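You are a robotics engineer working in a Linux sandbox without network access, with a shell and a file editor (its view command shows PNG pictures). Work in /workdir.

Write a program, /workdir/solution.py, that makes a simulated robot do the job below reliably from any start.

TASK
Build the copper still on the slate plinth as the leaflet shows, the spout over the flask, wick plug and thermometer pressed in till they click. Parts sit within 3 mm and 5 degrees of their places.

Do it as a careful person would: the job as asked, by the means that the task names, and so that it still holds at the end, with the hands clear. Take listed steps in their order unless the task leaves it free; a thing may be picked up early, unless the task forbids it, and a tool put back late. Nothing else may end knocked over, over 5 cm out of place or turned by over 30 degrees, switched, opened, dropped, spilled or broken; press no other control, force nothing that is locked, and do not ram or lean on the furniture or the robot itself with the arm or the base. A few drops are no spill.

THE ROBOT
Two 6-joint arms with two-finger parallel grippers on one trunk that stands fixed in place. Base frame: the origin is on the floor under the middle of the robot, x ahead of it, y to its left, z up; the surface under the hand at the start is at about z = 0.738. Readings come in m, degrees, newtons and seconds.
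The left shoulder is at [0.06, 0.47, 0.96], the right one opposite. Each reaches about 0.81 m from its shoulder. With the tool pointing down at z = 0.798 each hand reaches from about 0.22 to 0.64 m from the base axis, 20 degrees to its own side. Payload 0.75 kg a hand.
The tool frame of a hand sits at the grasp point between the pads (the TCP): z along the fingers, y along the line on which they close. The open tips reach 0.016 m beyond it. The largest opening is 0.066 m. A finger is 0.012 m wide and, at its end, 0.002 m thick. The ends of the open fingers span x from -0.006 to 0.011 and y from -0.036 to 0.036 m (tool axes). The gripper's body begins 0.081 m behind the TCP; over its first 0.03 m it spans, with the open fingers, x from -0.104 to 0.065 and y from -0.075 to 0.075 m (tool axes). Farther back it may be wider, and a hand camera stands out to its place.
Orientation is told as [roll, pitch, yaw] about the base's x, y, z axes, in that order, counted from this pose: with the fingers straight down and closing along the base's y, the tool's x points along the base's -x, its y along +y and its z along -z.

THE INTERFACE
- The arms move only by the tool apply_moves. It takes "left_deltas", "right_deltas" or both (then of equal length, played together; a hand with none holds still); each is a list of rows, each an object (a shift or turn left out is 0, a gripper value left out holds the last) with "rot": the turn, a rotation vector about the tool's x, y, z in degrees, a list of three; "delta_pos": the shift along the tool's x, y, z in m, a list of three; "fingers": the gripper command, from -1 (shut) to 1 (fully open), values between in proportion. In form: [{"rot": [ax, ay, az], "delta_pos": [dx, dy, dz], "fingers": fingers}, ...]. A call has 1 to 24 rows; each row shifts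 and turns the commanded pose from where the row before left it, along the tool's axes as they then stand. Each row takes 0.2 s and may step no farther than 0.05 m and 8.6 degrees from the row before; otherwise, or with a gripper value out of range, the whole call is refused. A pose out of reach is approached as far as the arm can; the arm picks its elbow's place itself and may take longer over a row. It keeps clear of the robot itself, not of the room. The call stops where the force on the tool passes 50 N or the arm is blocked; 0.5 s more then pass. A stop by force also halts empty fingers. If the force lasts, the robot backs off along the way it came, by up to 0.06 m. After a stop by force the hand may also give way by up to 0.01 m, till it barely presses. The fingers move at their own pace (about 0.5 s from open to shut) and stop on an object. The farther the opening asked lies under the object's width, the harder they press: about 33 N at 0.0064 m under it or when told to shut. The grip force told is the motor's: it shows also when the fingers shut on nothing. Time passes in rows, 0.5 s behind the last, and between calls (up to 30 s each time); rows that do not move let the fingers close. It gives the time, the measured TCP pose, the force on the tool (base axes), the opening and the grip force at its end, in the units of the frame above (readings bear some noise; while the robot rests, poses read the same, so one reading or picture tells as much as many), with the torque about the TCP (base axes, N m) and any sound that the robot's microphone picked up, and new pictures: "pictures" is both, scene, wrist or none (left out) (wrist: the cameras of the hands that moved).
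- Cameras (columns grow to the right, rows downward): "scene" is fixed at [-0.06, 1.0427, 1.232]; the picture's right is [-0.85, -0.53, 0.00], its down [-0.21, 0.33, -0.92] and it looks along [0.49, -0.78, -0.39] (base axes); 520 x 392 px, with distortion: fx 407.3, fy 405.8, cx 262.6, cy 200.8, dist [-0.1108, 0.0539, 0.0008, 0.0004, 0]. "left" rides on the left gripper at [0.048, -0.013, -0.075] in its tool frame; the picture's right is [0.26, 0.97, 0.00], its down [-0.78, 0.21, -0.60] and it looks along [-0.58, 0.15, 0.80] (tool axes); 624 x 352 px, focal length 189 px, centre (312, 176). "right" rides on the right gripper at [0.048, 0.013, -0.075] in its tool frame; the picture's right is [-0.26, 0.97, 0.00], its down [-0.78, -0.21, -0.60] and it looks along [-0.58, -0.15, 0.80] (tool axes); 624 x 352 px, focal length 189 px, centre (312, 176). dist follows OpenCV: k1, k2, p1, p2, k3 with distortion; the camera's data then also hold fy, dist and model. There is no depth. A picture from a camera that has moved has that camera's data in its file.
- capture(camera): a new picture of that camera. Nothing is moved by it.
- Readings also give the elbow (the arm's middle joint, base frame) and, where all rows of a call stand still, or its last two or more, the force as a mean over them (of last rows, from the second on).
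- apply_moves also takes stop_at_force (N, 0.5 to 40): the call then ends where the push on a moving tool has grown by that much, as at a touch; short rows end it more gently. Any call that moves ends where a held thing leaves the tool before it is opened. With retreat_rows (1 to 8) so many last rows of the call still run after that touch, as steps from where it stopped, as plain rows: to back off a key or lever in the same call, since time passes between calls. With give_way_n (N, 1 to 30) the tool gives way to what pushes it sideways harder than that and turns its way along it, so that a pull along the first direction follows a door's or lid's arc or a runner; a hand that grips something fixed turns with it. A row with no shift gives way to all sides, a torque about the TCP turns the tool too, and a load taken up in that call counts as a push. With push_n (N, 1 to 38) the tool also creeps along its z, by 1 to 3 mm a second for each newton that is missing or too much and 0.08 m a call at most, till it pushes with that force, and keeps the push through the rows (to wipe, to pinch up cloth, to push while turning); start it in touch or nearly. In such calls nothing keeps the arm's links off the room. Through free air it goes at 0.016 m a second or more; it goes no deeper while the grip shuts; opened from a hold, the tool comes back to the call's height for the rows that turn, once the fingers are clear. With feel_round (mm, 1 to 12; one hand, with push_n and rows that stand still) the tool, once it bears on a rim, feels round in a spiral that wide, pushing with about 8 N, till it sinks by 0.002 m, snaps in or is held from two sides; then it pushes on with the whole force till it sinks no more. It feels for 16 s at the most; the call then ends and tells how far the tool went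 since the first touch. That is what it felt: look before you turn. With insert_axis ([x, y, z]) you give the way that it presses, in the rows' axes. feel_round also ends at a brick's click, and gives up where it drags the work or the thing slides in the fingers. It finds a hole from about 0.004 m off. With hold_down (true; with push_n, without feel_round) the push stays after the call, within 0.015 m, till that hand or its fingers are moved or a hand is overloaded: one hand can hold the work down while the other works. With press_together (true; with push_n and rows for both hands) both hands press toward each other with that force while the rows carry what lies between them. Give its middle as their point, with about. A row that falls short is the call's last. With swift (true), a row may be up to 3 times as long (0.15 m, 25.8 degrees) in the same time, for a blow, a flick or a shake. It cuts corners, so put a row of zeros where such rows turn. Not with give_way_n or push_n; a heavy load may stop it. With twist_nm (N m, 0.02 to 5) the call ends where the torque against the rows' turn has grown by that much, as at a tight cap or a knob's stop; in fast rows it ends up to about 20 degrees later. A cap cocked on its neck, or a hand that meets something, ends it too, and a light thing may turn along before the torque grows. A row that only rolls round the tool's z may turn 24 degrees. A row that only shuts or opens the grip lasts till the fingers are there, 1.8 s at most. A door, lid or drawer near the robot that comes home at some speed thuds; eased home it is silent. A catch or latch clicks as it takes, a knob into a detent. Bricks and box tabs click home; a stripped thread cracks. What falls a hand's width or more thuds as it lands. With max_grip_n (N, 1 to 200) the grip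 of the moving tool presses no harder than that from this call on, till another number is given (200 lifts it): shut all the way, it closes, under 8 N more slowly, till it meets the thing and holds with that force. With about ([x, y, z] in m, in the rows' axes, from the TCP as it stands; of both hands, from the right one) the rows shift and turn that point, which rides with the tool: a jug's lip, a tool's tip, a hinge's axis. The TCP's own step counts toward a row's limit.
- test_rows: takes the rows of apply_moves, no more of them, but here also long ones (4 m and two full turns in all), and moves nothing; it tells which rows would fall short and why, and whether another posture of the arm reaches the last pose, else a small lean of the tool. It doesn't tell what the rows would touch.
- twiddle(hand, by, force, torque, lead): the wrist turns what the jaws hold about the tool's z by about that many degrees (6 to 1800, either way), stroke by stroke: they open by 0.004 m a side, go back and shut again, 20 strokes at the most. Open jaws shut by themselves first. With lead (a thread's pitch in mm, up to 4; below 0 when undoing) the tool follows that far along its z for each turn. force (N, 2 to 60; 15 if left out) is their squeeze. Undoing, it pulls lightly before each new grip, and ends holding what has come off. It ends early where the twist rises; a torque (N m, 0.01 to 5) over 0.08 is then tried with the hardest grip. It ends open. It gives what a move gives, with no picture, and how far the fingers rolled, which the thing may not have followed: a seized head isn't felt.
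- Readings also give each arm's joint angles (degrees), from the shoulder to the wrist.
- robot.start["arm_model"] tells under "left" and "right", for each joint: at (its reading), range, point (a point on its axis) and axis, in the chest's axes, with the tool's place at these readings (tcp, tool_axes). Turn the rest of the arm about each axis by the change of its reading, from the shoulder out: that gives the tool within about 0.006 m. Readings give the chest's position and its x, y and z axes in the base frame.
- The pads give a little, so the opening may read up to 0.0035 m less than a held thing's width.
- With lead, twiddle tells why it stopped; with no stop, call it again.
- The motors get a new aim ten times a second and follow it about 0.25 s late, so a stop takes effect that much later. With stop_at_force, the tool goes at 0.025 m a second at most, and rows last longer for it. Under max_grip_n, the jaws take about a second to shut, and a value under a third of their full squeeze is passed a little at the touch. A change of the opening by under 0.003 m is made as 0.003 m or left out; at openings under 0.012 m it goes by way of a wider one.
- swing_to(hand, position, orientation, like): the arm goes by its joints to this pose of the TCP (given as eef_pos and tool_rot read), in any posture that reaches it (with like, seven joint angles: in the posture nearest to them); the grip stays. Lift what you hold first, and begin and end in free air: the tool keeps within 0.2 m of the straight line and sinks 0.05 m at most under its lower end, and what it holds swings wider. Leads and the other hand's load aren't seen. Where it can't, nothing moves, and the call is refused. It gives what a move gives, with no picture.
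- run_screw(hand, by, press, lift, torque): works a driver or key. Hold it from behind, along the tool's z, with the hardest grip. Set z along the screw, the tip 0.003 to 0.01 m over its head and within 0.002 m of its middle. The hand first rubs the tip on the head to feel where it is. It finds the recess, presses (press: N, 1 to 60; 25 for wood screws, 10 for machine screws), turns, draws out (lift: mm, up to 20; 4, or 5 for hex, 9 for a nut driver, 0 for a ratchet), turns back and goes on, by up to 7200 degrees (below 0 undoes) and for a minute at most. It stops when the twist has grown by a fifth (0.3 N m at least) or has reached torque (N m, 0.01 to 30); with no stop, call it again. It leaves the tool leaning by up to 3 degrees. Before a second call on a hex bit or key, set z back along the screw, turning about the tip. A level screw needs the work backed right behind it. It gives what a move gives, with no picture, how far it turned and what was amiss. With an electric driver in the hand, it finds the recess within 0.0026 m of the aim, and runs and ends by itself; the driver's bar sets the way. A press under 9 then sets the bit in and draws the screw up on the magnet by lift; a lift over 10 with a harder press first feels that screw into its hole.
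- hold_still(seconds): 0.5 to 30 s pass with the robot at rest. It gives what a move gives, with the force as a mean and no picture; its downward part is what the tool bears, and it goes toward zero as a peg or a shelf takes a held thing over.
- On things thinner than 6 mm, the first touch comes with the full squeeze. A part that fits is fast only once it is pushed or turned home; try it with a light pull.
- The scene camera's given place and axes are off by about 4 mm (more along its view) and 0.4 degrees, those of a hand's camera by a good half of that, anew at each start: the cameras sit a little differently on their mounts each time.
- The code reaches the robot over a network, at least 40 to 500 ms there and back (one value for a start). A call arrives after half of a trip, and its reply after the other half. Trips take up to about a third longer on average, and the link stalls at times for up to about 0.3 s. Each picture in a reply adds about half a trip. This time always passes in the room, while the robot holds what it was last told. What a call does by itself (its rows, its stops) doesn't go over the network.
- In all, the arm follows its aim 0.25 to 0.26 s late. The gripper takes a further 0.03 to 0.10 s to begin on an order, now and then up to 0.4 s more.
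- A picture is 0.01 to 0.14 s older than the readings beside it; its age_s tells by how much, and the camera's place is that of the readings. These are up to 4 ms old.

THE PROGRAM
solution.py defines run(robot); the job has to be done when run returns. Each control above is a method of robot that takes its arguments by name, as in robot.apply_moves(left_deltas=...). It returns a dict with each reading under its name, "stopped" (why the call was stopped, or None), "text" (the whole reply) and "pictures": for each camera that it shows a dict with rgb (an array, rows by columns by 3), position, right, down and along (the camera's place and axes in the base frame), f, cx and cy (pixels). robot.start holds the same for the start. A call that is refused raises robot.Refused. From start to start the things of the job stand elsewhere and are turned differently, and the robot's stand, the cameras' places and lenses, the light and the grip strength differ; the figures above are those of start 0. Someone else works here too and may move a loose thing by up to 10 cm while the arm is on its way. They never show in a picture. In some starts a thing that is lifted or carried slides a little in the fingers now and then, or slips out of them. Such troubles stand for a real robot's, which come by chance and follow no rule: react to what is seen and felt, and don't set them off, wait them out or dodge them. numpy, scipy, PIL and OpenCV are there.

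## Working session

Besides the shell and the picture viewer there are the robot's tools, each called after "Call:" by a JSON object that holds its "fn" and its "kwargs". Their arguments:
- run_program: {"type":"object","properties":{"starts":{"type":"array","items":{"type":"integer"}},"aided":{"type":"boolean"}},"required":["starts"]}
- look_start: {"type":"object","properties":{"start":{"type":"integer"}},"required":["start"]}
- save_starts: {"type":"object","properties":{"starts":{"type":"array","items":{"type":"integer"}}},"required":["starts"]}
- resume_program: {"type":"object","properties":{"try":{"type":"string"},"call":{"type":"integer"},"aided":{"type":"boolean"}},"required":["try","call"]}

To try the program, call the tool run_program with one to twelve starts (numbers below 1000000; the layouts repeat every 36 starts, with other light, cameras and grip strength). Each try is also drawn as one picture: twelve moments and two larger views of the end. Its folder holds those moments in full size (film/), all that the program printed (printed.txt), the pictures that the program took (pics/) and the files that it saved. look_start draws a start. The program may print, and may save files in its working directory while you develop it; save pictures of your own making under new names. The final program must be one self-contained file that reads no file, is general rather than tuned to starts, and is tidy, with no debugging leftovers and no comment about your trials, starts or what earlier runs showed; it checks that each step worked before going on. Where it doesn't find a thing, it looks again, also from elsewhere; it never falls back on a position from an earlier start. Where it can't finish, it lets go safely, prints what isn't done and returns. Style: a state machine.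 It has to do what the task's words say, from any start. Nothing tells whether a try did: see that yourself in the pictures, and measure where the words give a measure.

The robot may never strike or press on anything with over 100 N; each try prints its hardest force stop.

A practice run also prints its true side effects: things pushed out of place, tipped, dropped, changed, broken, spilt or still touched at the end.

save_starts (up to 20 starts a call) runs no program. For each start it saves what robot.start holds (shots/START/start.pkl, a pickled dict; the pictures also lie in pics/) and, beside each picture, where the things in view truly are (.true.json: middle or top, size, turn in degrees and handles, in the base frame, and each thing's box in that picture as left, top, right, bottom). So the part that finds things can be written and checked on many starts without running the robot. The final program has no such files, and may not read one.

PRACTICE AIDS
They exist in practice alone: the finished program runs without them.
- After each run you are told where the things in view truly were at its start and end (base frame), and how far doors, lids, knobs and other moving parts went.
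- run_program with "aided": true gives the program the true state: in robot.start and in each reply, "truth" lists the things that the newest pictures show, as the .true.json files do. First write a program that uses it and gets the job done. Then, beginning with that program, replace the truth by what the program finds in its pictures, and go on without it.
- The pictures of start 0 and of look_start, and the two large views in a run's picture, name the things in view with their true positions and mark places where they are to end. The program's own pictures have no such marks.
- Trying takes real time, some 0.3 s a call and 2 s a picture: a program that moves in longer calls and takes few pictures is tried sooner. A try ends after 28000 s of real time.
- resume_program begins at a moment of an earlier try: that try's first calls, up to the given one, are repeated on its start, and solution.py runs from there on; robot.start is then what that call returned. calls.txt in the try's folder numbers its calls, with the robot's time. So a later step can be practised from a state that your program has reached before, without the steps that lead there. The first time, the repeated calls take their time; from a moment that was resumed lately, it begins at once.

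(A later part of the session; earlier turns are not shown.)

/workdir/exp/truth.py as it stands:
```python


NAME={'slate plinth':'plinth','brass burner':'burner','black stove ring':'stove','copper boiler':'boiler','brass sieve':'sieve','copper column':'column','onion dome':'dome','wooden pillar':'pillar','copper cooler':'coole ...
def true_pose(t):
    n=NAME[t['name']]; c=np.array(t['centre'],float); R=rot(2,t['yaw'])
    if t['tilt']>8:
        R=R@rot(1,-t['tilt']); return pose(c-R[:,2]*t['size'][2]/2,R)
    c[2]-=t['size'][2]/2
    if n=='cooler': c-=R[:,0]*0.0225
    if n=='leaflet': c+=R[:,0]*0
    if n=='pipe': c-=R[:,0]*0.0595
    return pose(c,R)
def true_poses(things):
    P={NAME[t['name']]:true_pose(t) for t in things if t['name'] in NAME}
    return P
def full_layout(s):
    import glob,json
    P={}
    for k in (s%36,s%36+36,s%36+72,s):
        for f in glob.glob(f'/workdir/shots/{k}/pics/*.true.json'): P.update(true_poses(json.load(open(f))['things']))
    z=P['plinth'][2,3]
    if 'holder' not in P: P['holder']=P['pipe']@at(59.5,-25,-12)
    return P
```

```bash
cd /workdir && ls && wc -l src/* && cat build.py && ls runs | tail -20
```

```text
ba.py
ba0.py
ba0_005_start4.pkl
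ba0_007_start7.pkl
ba0_010_start30.pkl
ba1.py
ba1_cams.pkl
build.py
c1.py
cache
ck.py
col.pkl
d1.py
d10.py
d11.py
d12.py
d13.py
d2.py
d3.py
d4.py
d5.py
d6.py
d7.py
d8.py
d9.py
dev.py
ds.sh
e.py
ed.py
em.py
em2.py
exp
fr.py
hp.py
j2.py
j3.py
jl.py
jq.py
jt.py
lab.py
lay.py
lg.py
low.py
lst.py
mon.sh
mont.py
o1.txt
o2.txt
old
ov.py
pall.sh
par.json
par.sh
par2.sh
pics
plot_layouts.py
pu.py
rad.py
runs
rv.py
s1.py
s2.py
s3.py
s4.py
sec.sh
sf.py
shots
show.py
shp.py
sk.py
solution.py
src
st.py
start0
sv.py
t1.py
t10.py
t11.py
t12.py
t13.py
t14.py
t15.py
t16.py
t17.py
t18.py
t19.py
t2.py
t20.py
t21.py
t22.py
t3.py
t4.py
t5.py
t6.py
t7.py
t8.py
t9.py
top.py
tr.py
v
wp.py
wq.py
z.py
z2.py
   105 src/a_geom.py
   197 src/b_solids.py
   113 src/c_parts.py
   161 src/d_view.py
    83 src/e_fit.py
   344 src/f_arm.py
   300 src/g_world.py
   416 src/h_plan.py
   325 src/i_find.py
   657 src/j_job.py
  2701 total
import sys,glob
src=''.join(open(f).read() for f in sorted(glob.glob('/workdir/src/[a-z]_*.py')))
if sys.argv[1]!='final':
    src+=open('/workdir/exp/truth.py').read()+open('/workdir/exp/devrun.py').read().replace('#DEVOPTS','\n'.join(sys.argv[2:]))
open('/workdir/solution.py','w').write(src)
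046_start208
047_start208
048_start151
049_start209
049_start210
049_start211
049_start212
049_start213
050_start213
051_start213
052_start213
053_start211
054_start211
055_start211
056_start214
056_start215
056_start216
056_start217
056_start218
057_start216
```

```bash
cd /workdir && cat src/j_job.py
```

```text
# ---------------------------------------------------------------- the job

# Where the left hand takes pictures of the table (x, y, lean); the right hand's places are their mirror images.
SURVEY = [(0.26, 0.44, 0), (0.40, 0.42, 0), (0.53, 0.40, 10), (0.53, 0.20, 15), (0.50, 0.03, 28), (0.38, 0.02, 12),
          (0.39, 0.20, 0), (0.27, 0.04, 6), (0.26, 0.17, 0), (0.26, 0.30, 0)]
PLAINEST_FIRST = ["plinth", "boiler", "cooler", "coil", "pillar", "dome", "column", "burner", "holder", "pipe", "sieve",
                  "stove", "flask", "thermometer", "wick"]
ATTEMPTS = 10       # with one part
TROUBLES = 15       # in the whole job
SETTLING = 0.5      # mm by which a part moves away from the arm as it is let go and loaded


def next_try(misses):
    """The offset (mm) at which a part most likely goes into its seat, after it bore on the rim at the misses."""
    spots = np.stack(np.meshgrid(*[np.linspace(-4, 4, 21)] * 2), -1).reshape(-1, 2)
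    chance = np.exp(-0.5 * (spots ** 2).sum(1) / 1.1 ** 2) + 0.01
    for miss in misses:
        chance *= 1 - 0.85 * np.exp(-0.5 * ((spots - miss) ** 2).sum(1) / 0.9 ** 2)
    return spots[np.argmax(np.exp(-0.5 * cdist(spots, spots) ** 2 / 0.9 ** 2) @ chance)]


class Job:
    """The state machine. Each state is a method that gives the next one."""

    def __init__(self, robot):
        self.world = World(robot)
        self.step = self.leg = self.spin = self.lead = self.home = None
        self.views, self.inspected, self.anchored, self.surveys = [], [], [], 0
        self.eyes, self.touches, self.unsure = [], [], False
        self.attempts, self.troubles, self.fumbles, self.pushes = dict.fromkeys(SHAPES, 0), 0, 0, 0

    def run(self):
        """Goes through the states and tells what is left undone."""
        state, things = self.begin, self.world.things
        while state and self.troubles < 2 * TROUBLES:
            try:
                state = state()
            except (Trouble, ValueError, self.world.robot.Refused) as trouble:
                print("trouble:", trouble)
                state = self.recover
        missing = [step.name for step in STEPS if not (things[step.name].built and things[step.name].known)]
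        print("Not in place: " + ", ".join(missing) if missing else "The still is built.")

    @property
    def part(self):
        return self.world.things[self.step.name]

    # Getting about.

    def space(self, arm, *partner_at):
        world = self.world
        return Space(world, arm, arm.opening, world.bodies(arm.load), arm.load, [world.other(arm).angles, *partner_at])

    def go(self, arm, angles):
        """Takes the arm to the joint angles. Where it is hemmed in, the other arm makes room, or less clearance has to do."""
        other = self.world.other(arm)
        for care in (1.0, 0.3):
            if self.go_to_any(self.space(arm), [angles], care):
                return
            if not other.load and self.go_to_any(self.space(other), [REST], care) and self.go_to_any(self.space(arm), [angles], care):
                return
        raise Trouble(f"the {arm.hand} arm finds no free way")

    def park(self, arm):
        if np.abs(arm.angles - REST).max() > 8:
            self.go(arm, REST)

    def go_to_any(self, space, choices, care=1.0):
        """Takes the arm to the first of the joint angles to which there is a way; False if there is none."""
        for q in islice(choices, 12):
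            route = space.route(q, care)
            if route is not None:
                space.arm.travel(route)
                return True
        return False

    def watch(self, space, point, slant, others):
        """Takes the arm to where its camera shows the point; False if there is no such place."""
        screens = [b for b in space.bodies if b.shape.distance(apply(inv(b.T), point[None]), 1.0)[0] > 0.035]

        def shows(eye):
            aside = unit(np.cross(UP, point - eye)) * 0.015
            return (not hidden(eye, point + np.array([-aside, 0 * aside, aside]), screens).any() and
                    (cdist(np.linspace(eye, point, 20)[:17], space.partner[:, :3]) - space.partner[:, 3]).min() > 0.004)

        return self.go_to_any(space, (q for q, eye in islice(viewpoints(space, point, slant, others), 150) if shows(eye)))

    # The states that find things.

    def begin(self):
        """Measures the cameras' mounts and takes the arms to rest."""
        for arm in self.world.arms:
            arm.grip(WIDEST)
            measured = self.world.measure_mount(arm)
            self.park(arm)
            if not measured:
                self.world.measure_mount(arm)
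        return self.survey

    def survey(self):
        """Takes pictures from all over the table; after a search in vain, with the hands turned another way."""
        world, swivel = self.world, (15, 80, -50)[self.surveys % 3]
        self.views, self.inspected, self.surveys, self.unsure = [], [], self.surveys + 1, False
        for arm, side in zip(world.arms, (1, -1)):
            self.park(world.other(arm))
            arm.grip(WIDEST)
            for x, y, lean in SURVEY:
                spot, space = np.array([x, side * y, world.floor + 0.225]), self.space(arm)
                away = heading(spot - arm.shoulder)
                T = pose(spot, rot(2, away) @ rot(1, 180 - lean) @ rot(2, away + side * swivel))
                choices = arm.solve_near(np.array([shifted(T, rise * UP) for rise in (0, 0.06, 0.12)]), REST)
                if self.go_to_any(space, (q for q in choices if np.isfinite(q).all() and space.gaps(q[None]).min() >= FAR)):
                    self.views.append(world.picture(arm))
            self.park(arm)
        return self.calibrate

    def calibrate(self):
        """Ties each arm to the plinth, which tells how far it is off its readings."""
        world = self.world
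        for arm in world.arms[::-1] * 2:
            views = [view for view in self.views if view.arm is arm]
            if arm not in self.anchored:
                arm.hue = table_hue(views, world.floor)
            for view in views:
                judge_colours(view, world.floor)
            if arm not in self.anchored and anchor(world, views):
                self.anchored.append(arm)
        return self.review if len(self.anchored) == 2 else self.survey if self.surveys < 6 else self.finish

    def review(self):
        """Forgets the things that the pictures don't show where they were, unless they are built in."""
        doubted = self.world.review(self.views)
        built = [thing for thing in self.world.things.values() if thing.built and thing.known and thing not in doubted]
        for thing in doubted:
            thing.known = thing.built and any(np.linalg.norm((other.T - thing.T)[:2, 3]) < 0.006 and
                                              (ORDER[other.name] > ORDER[thing.name] or thing.shape.radius < 0.035)
                                              for other in built)
        return self.search

    def homes(self, thing):
        """The poses that a thing has when it sits in another, each with that other."""
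        things = self.world.things
        homes = [(seat_pose(self.world, step), things[step.base]) for step in STEPS
                 if step.name == thing.name and self.attempts[step.name]]
        if thing.name == "pipe":
            homes.append((things["holder"].T @ PIPE_IN_HOLDER, things["holder"]))
        return [(T, base) for T, base in homes if base.known]

    def was_inspected(self, body):
        return any(np.linalg.norm(body.middle - spot) < 0.025 for spot in self.inspected)

    def locate(self, finder, thing):
        """Takes in where the thing is, if the views show that for sure; else gives the finds worth a closer look."""
        world, leads = self.world, []
        for T, base in self.homes(thing):
            body = thing.body.at(T)
            views = nearest(self.views, body)
            found = world.stray(body, views) or body
            if support(found, views, world.bodies(thing)) > (0.33 if found is body else 0.4):
                world.put(thing, found.T, scatter(1, 0.7), base)
                return []
            leads.append(Find(1.0, body, 0.2))
        rests, finds = resting_poses(thing.name), []
        for ways in (rests,) if thing.shape.radius < 0.025 else (rests[:1], rests[1:] * (self.surveys > 1 or thing.moved)):
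            finds = sorted(finds + finder.finds(thing, ways, 3 + 3 * self.surveys), key=lambda find: -find.merit)
            for find in finds:
                close = self.was_inspected(find.body)
                if close:
                    find.body, find.support = orient(world, find.body, ways or rests[:1], nearest(self.views, find.body))
                rivals = [other.merit for other in finds if np.linalg.norm(other.body.middle - find.body.middle) > 0.02]
                plain = upright(find.body.T) and thing.name != "wick" and find.merit > 1.3 * max(rivals, default=0)
                if (close or plain) and (find.support > 0.41 or find.merit > (0.175 if close else 0.215)):
                    world.put(thing, find.body.T, scatter(3, 0.1, 0.2, 3) if upright(find.body.T) else scatter(2, 3, 0.7, 6))
                    thing.built = False
                    return []
        return [find for find in leads + finds if find.merit > 0.07 and not self.was_inspected(find.body)]

    def search(self):
        """Looks in the pictures for all things whose place is not known."""
        world, leads = self.world, []
        missing = [world.things[name] for name in PLAINEST_FIRST if not world.things[name].known]
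        finder = Finder(world, self.views)
        for thing in missing:
            leads += self.locate(finder, thing)
        if any(thing.known for thing in missing):
            world.review(self.views)
            return self.search
        world.ground = Ground(finder)
        if leads and len(self.inspected) < 5:
            self.lead = max(leads, key=lambda find: find.merit * find.body.shape.radius ** 0.3).body
            return self.inspect
        self.views = []
        return self.choose

    def inspect(self):
        """Takes close pictures of a place where a thing may be."""
        world, spot, eyes = self.world, self.lead.middle, []
        arm = min(world.arms, key=lambda each: np.linalg.norm(each.shoulder - spot))
        self.inspected.append(spot)
        self.park(world.other(arm))
        space = self.space(arm)
        space.floor += max(thing.shape.high[2] for thing in world.things.values() if not thing.known)
        while len(eyes) < 3 and self.watch(space, spot, 62, eyes):
            self.views.append(world.look(arm)[0])
            judge_colours(self.views[-1], world.floor)
            eyes.append(arm.camera.T[:3, 3])
        return self.search

    # The states that build.

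    def choose(self):
        """Picks the next step of the leaflet and plans the next move for it."""
        world, things = self.world, self.world.things
        self.leg, self.eyes = None, []
        self.step = next((step for step in STEPS if not (things[step.name].built and things[step.name].known)), None)
        if self.step is None or self.attempts[self.step.name] >= ATTEMPTS or self.troubles >= TROUBLES:
            return self.finish
        if self.unsure or not (self.part.known and things["plinth"].known):
            return self.survey if self.surveys < 4 else self.finish
        self.fumbles = 0
        for arm in world.arms:
            arm.snapped = False
        aside, height, lean = self.misplacement()
        if self.step.clicks and aside < 3.2 and height < self.step.depth - 1.5 and lean < 16 and self.pushes < 3:
            return self.push_home
        self.leg = self.preparation() or plan(world, self.step)
        self.step, self.surveys = self.leg.step, 0
        self.attempts[self.step.name] += 1
        return self.approach

    def preparation(self):
        """A move that has to come before the step: the empty plinth comes nearer, or a part goes out of the way."""
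        world, plinth = self.world, self.world.things["plinth"]
        if self.attempts["plinth"] < ATTEMPTS and not any(thing.known and thing.parent is plinth for thing in world.things.values()):
            leg = plan_tow(world, world.table.T @ self.home if plinth.moved else plinth.T)
            if leg:
                return leg
        for later in in_the_way(world, self.step):
            if self.attempts[later.name] < 3:
                with suppress(Trouble):
                    return plan(world, later, aside=True)
        return None

    def see_part(self, arm, slack=None):
        """Looks at the part, which may have moved within the slack."""
        if not self.world.look(arm, {self.part: slack})[1].get(self.part):
            raise Trouble(f"the {self.part.name} is not where it was")

    def misplacement(self):
        """How far the part is off its seat: aside and in height (mm), and by lean or turn (degrees)."""
        T, seat = self.part.T, seat_pose(self.world, self.step)
        off = (T - seat)[:3, 3] / MM
        return math.hypot(*off[:2]), abs(off[2]), max(angle_between(T[:3, k], seat[:3, k]) for k in (2, 0)[:1 + self.step.keyed])

    def approach(self):
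        """Goes over the part and sees that it is still there."""
        world, part, arm = self.world, self.part, self.leg.arm
        self.park(world.other(arm))
        arm.grip(open_for(self.step))
        planned, self.eyes = part.body.middle, [arm]
        self.go(arm, arm.reach(shifted(part.T @ self.leg.grip, pick_rise(self.step, part.T) * UP), self.leg.pick))
        self.see_part(arm, scatter(8, 1, 0.3, 10))
        if np.linalg.norm(part.body.middle - planned) > 0.008:
            return self.choose
        return self.tow if part.name == "plinth" else self.poise

    def shut(self):
        arm = self.leg.arm
        arm.grip(0.0)
        if not -5.5 < arm.opening / MM - self.step.width < 2.5:
            raise Trouble(f"the fingers missed the {self.step.name}")

    def tow(self):
        """Takes the plinth by a ring and slides it nearer."""
        world, step, plinth, arm = self.world, self.step, self.part, self.leg.arm
        arm.line(shifted(plinth.T @ self.leg.grip, 0.008 * UP))
        self.see_part(arm)
        arm.settle(shifted(plinth.T @ self.leg.grip, 0.004 * UP), pad_point(step), 1.0)
        arm.sink(pad_point(step), 0.012)
        arm.relax()
        self.shut()
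        self.home, plinth.moved = self.home if plinth.moved else plinth.local, True
        start, end, lag = arm.T, self.target() @ inv(plinth.T) @ arm.T, np.zeros(3)
        for share in (0.25, 0.5, 0.75, 0.95, 1.0):
            hold, goal = inv(arm.T) @ plinth.T, blend(start, end, share)
            arm.line(shifted(goal, lag), pace=0.15, learn=False)
            lag = np.clip(lag + (goal - arm.T)[:3, 3] * [1, 1, 0], -0.022, 0.022)
            T = arm.T @ hold
            world.put(plinth, pose(np.r_[T[:2, 3], world.floor], rot(2, heading(T[:3, 0]))), scatter(3, 0.02, 0.1, 2.5))
< truncated lines 292-350 >
...lf.go_to_any(space, (q for q in folds if space.gaps(np.linspace(tucked, q, 25)).min() > 0.012), 0.3)
        self.go(arm, arm.angles - [0, 35, 0, 0, 0, 0])
        self.world.look(arm)
        return self.carry

    def target(self):
        leg = self.leg
        return seat_pose(self.world, self.step) if leg.final else leg.onto.T @ leg.goal

    def goal(self, gap=0.0, aside=(0, 0)):
        """The tool's pose that holds the part so many mm over and beside its target."""
        return shifted(self.target() @ self.spin @ inv(self.part.local), np.r_[aside, gap] * MM)

    def carry(self):
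        """Takes the part over its target."""
        world, step, leg, arm = self.world, self.step, self.leg, self.leg.arm
        rise = (pick_rise if leg.onto is world.table else seat_rise)(step, self.target())
        self.spin, leg.place = plan_carry(world, step, arm, self.target(), rise)
        self.go(arm, arm.reach(self.goal(rise / MM), leg.place))
        world.look(arm)
        return self.set_down if leg.onto is world.table else self.align

    def feet(self):
        """The points of the held part that have to meet its seat, in the tool frame."""
        return apply(self.part.local, PIPE_FEET if self.step.name == "pipe" else np.zeros((1, 3)))

    def foot(self):
        return self.feet().mean(0)

    def offset(self):
        """Where the feet of the held part are, from their goal (mm); the highest one tells the height."""
        offsets = (apply(self.leg.arm.T, self.feet()) - apply(self.goal(), self.feet())) / MM
        return np.r_[offsets.mean(0)[:2], offsets[:, 2].max()]

    def look_with_all(self, touched=False):
        """Looks with each camera that is on the work. What the part is to go on has to be there, but may give way to a touch."""
        world, onto, feet = self.world, self.leg.onto, apply(self.leg.arm.T, self.feet())
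        root = world.things["plinth"] if self.leg.final else onto
        for thing in world.things.values():
            if touched and thing.built and abs(flat(feet - thing.T[:3, 3])).min() < 0.01:
                world.loosen(thing, scatter(0.5, 0.1))
        seen = [world.look(eye, {root: scatter(6, 0, 0, 5)})[1] for eye in self.eyes]
        told = [each.get(thing) for each in seen for thing in [onto] + [root] * touched]
        if False in told and True not in told:
            raise Trouble(f"the {onto.name} is not where it was")

    def post_helper(self):
        """Takes the other hand to where its camera sees the farthest foot over its seat, from a new side."""
        world, arm = self.world, self.leg.arm
        helper, rim = world.other(arm), apply(self.goal(self.step.depth + 3), self.feet()[-1])
        if self.watch(self.space(helper, self.leg.place), rim, 25, [self.eyes[-1].camera.T[:3, 3]]):
            self.eyes = [arm, helper]
            world.look(helper)

    def align(self):
        """Brings the part down close to its seat, with both cameras on it."""
        step, arm = self.step, self.leg.arm
        self.eyes, self.touches = [arm], []
        self.world.other(arm).grip(WIDEST)
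        self.post_helper()
        for gap in [step.depth + step.over + 9] + [step.depth + 9] * (step.over > 10):
            arm.line(self.goal(gap), pace=0.3)
            arm.settle(self.goal(gap), self.foot(), 1.2, 2.5)
            self.look_with_all()
        if len(self.feet()) > 1:
            self.post_helper()
        return self.insert

    def hover(self, gap, level, aside, across, **options):
        """Holds the part at that gap so that the shoulder alone will take it to aside at that level (all mm)."""
        arm = self.leg.arm
        slope = arm.slope(self.foot())
        arm.settle(self.goal(gap, aside + slope * (gap - level)), self.foot(), across, 1.6,
                   0.35 if self.step.name == "pipe" else 0.8, slope, **options)

    def sink_to(self, gap):
        return self.leg.arm.sink(self.foot(), (self.offset()[2] - gap) * MM)

    def insert(self):
        """Lines the part up just over its seat and takes it past the rim."""
        step, arm = self.step, self.leg.arm
        aside = next_try(self.touches)
        arm.line(self.goal(step.depth + 7, aside + 7 * arm.slope(self.foot())), pace=0.2)
        arm.follow([arm.angles + [0, 0.3, 0, 0, 0, 0]], pace=0.2)
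        self.look_with_all()
        self.hover(step.depth + 4, step.depth, aside, 0.45)
        bears = self.sink_to(-5 if step.clicks else step.depth - 3)
        trail = (arm.trail - apply(self.goal(), self.foot())) / MM
        self.touches.append(trail[np.argmax(trail[:, 2] < max(step.depth, trail[-1, 2]) + 0.8), :2])
        if bears and step.clicks:
            return self.press
        return self.lower if self.offset()[2] < step.depth - 3 else self.retry

    def retry(self):
        """The part bore on the rim: lifts it for a try a little to the side."""
        step = self.step
        self.leg.arm.line(self.goal(max(self.offset()[2], step.depth) + 9), pace=0.3)
        if len(self.touches) > 9:
            raise Trouble(f"the {step.name} does not go in")
        self.look_with_all(touched=True)
        if len(self.touches) % 3 == 0:
            self.post_helper()
        return self.insert

    def lower(self):
        """Lowers the part in its seat, using its play to keep the whole build true to the leaflet."""
        world, step, arm = self.world, self.step, self.leg.arm

        def aside():
            off = (drawn_place(world, step) - self.target())[:2, 3] / MM * self.leg.final
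            off -= SETTLING * unit((arm.T[:3, 3] - arm.shoulder)[:2])
            return off * min(1.0, 1.1 / (np.linalg.norm(off) + 1e-9))

        while self.offset()[2] > 7:
            gap = self.offset()[2]
            arm.line(self.goal(max(gap - 9, 3.5), aside()), pace=0.15, learn=False)
            if self.offset()[2] > gap - 1.5 and self.sink_to(gap - 3):
                return self.retry
        self.look_with_all(touched=True)
        if self.offset()[2] > 8.5:
            return self.retry
        arm.settle(self.goal(1.3, aside()), self.foot(), 0.35, 1.0, 0.7, tries=9, learn=False)
        self.sink_to(2.2)
        return self.release if self.offset()[2] < min(0.55 * step.depth, 5) else self.retry

    def snapped(self):
        return self.step.clicks and any(arm.snapped for arm in self.world.arms)

    def bear_down(self, arm, point, anchor):
        """Presses harder and harder at a point (in the tool frame), under the anchor pose; tells the force before each push."""
        for _ in range(24):
            if max(arm.bearing(), np.linalg.norm(arm.wrench[:3]) - 2) > 40 or np.linalg.norm((arm.T - anchor)[:2, 3]) > 0.007:
                break
            yield arm.bearing()
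            arm.push(2.0 if arm.load else 3.5, apply(arm.T, point), anchor)

    def press(self):
        """Presses the held plug into its hole, no harder than the grip on it bears and only while it stays upright."""
        world, step, arm = self.world, self.step, self.leg.arm
        anchor = self.goal(step.depth, next_try(self.touches[:-1]))
        for force in self.bear_down(arm, self.foot(), anchor):
            gap = self.offset()[2]
            keels = gap < step.caught and np.linalg.norm((arm.T - anchor)[:2, 3]) > 0.12 * step.band * MM
            if self.snapped() or keels or gap < 0 or force > step.bears[int(gap < step.caught)]:
                break
        if self.snapped():
            return self.release
        felt = self.offset()[2]
        world.loosen(self.part, sliding(arm, 1.0, 0.5, 0.2, 1.5))
        self.look_with_all(touched=True)
        if (felt + self.offset()[2]) / 2 < step.caught + 0.4:
            return self.release
        arm.relax()
        return self.retry

    def push_home(self):
        """Presses a plug from above with the finger tips, which draw it upright, till it has clicked and sits flat."""
        world, step, part = self.world, self.step, self.part
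        self.attempts[step.name] += 1
        self.pushes += 1
        arm, q = plan_push(world, step)
        R = forward(arm.shoulder, q)[:3, :3]
        tip = FINGER_TIP[0] + (FINGER_TIP[1] - FINGER_TIP[0]) * ramp(R[2, 0], 0.12, -0.12)

        def over(gap, drawn=0.4):
            head = apply(part.T, step.head * MM * UP)
            return pose(head + drawn * (seat_pose(world, step)[:3, 3] - head) * [1, 1, 0] + gap * MM * UP - R @ tip, R)

        self.eyes = [arm]
        self.park(world.other(arm))
        self.go(arm, arm.reach(over(25), q))
        self.see_part(arm)
        arm.grip(PUSHING_OPENING)
        arm.line(over(12), pace=0.3)
        arm.settle(over(11), tip, 0.7, 2.0, 1.5)
        arm.line(over(3), pace=0.2)
        arm.settle(over(2.5), tip, 0.8, 1.5, 1.5, learn=False)
        arm.sink(tip, 0.012)
        after = 0
        for force in self.bear_down(arm, tip, over(0, 1.0)):
            after += self.snapped()
            if after > 3 and force > 22:
                break
        arm.relax()
        arm.line(over(25), pace=0.3)
        arm.grip(open_for(step))
        if self.snapped():
            world.put(part, seat_pose(world, step), scatter(0.2, 0.4), world.things[step.base])
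        world.loosen(part, scatter(0.2, 0.2, 2.5))
        return self.check

    def set_down(self):
        """Puts the part on the table, to grip it anew."""
        arm = self.leg.arm
        arm.line(self.goal(7), pace=0.3)
        self.hover(4.5, 0, np.zeros(2), 2.0)
        if not self.sink_to(-8):
            raise Trouble(f"nothing bears the {self.step.name}")
        self.eyes = [arm]
        return self.release

    def release(self):
        """Lets go and draws the fingers up."""
        world, step, part, arm = self.world, self.step, self.part, self.leg.arm
        arm.relax()
        arm.grip(open_for(step))
        world.leave(arm, self.leg.onto)
        world.loosen(part, scatter(0.6, 1.5, 2.0, 0.5))
        if part.parent is world.table:
            world.lay(part)
        if self.leg.final:
            seat = seat_pose(world, step)
            square = pose(seat[:3, 3], turn_between(part.T[:3, 2], seat[:3, 2]) @ part.T[:3, :3])
            world.tie(part, part.parent, square, seat[:3, 3], scatter(0.2, 0.4, 2.5, 100) if step.clicks else scatter(1.2, 0.1, 0.2, 100))
        arm.line(shifted(arm.T, pick_rise(step, part.T) * UP), pace=0.3)
        return self.check

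    def see_spout(self, view):
        """Makes sure which way the cooler's spout points; from elsewhere, if the view doesn't show it."""
        arm, eyes = view.arm, []
        while not find_spout(self.world, view) and len(eyes) < 3:
            eyes.append(view.camera[:3, 3])
            self.watch(self.space(arm), apply(self.part.T, SPOUT.middle), 68, eyes)
            view, _ = self.world.look(arm)

    def check(self):
        """Sees that the part sits as it should."""
        world, step, part = self.world, self.step, self.part
        looks = [world.look(eye) for eye in self.eyes]
        moved = world.stray(part.body, [view for view, _ in looks])
        if moved:
            world.put(part, moved.T, scatter(2.5, 1.5), part.parent)
            looks = [world.look(eye) for eye in self.eyes]
            if part.parent is world.table:
                world.lay(part)
        if not any(seen.get(part) for _, seen in looks) and not self.snapped():
            raise Trouble(f"the {part.name} has not stayed where it was put")
        if step.name == "cooler" and self.leg.final:
            self.see_spout(looks[0][0])
        aside, height, lean = self.misplacement()
        part_off, seat_off = (np.linalg.norm((T - drawn_place(world, step))[:2, 3]) / MM for T in (part.T, seat_pose(world, step)))
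        true_enough = part_off < max(2.2, seat_off + 0.3) or self.attempts[step.name] >= 3
        part.built = self.snapped() if step.clicks else max(aside, height) < 2.8 and lean < 3.5 and true_enough
        pushes = 3 if lean > 3.5 else step.name == "wick"       # the wick can click in askew by too little to be seen
        return self.push_home if self.snapped() and self.pushes < pushes else self.choose

    # The states after a mishap, and the last one.

    def recover(self):
        """Frees the hands, to look where things are now."""
        world = self.world
        self.troubles, self.fumbles, self.unsure = self.troubles + 1, self.fumbles + 1, True
        for arm in world.arms:
            if arm.holds() and self.fumbles < 4 and not self.is_down():
                return self.put_aside
        for arm in self.eyes:
            with suppress(Trouble):
                self.let_go(arm)
        if self.eyes and self.snapped():
            world.put(self.part, seat_pose(world, self.step), scatter(0.3, 0.5), world.things[self.step.base])
            self.part.built = True
        elif self.eyes:
            self.part.known = self.part.built
        self.leg, self.eyes = None, []
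        return self.survey if self.troubles < TROUBLES and self.surveys < 3 else self.finish

    def is_down(self):
        """Whether the held part is in its seat or on the table, where it can be let go."""
        aside, height, _ = self.misplacement()
        return self.snapped() or self.part.body.bottom < self.world.floor + 0.006 or aside < 5 and height < min(self.step.depth - 2, 10)

    def let_go(self, arm):
        """Opens the fingers, with whatever they hold let down on what is under it, and draws them up."""
        if arm.load:
            self.world.leave(arm, self.world.table)
            with suppress(Trouble):
                arm.relax()
                if arm.opening > 2 * MM and not self.is_down():
                    arm.sink(np.zeros(3), self.part.body.bottom - self.world.floor)
        arm.grip(max(arm.opening, open_for(self.step)))
        if self.space(arm).gaps(arm.angles[None]).min() < 0.02:
            arm.line(shifted(arm.T, pick_rise(self.step, self.part.T) * UP), pace=0.3)

    def put_aside(self):
        """Chooses a free spot for the held part, to begin with it afresh."""
        world, step, leg = self.world, self.step, self.leg
        self.eyes = [leg.arm]
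        with suppress(Trouble):
            self.park(world.other(leg.arm))
        for rest, onto in rests(world, STEPS[ORDER[step.name]]):
            if leg.final or np.linalg.norm(rest - self.target()) > 0.02:
                with suppress(Trouble):
                    plan_carry(world, step, leg.arm, rest, pick_rise(step, rest))
                    leg.goal, leg.onto = inv(onto.T) @ rest, onto
                    aside, height, _ = self.misplacement()
                    return self.lift if aside < 10 and height < step.depth + step.over else self.carry
        raise Trouble(f"there is no free spot for the {step.name}")

    def finish(self):
        """Takes the hands clear."""
        for arm in self.world.arms * 2:
            with suppress(Trouble):
                self.park(arm)
        return None


def run(robot):
    Job(robot).run()
```

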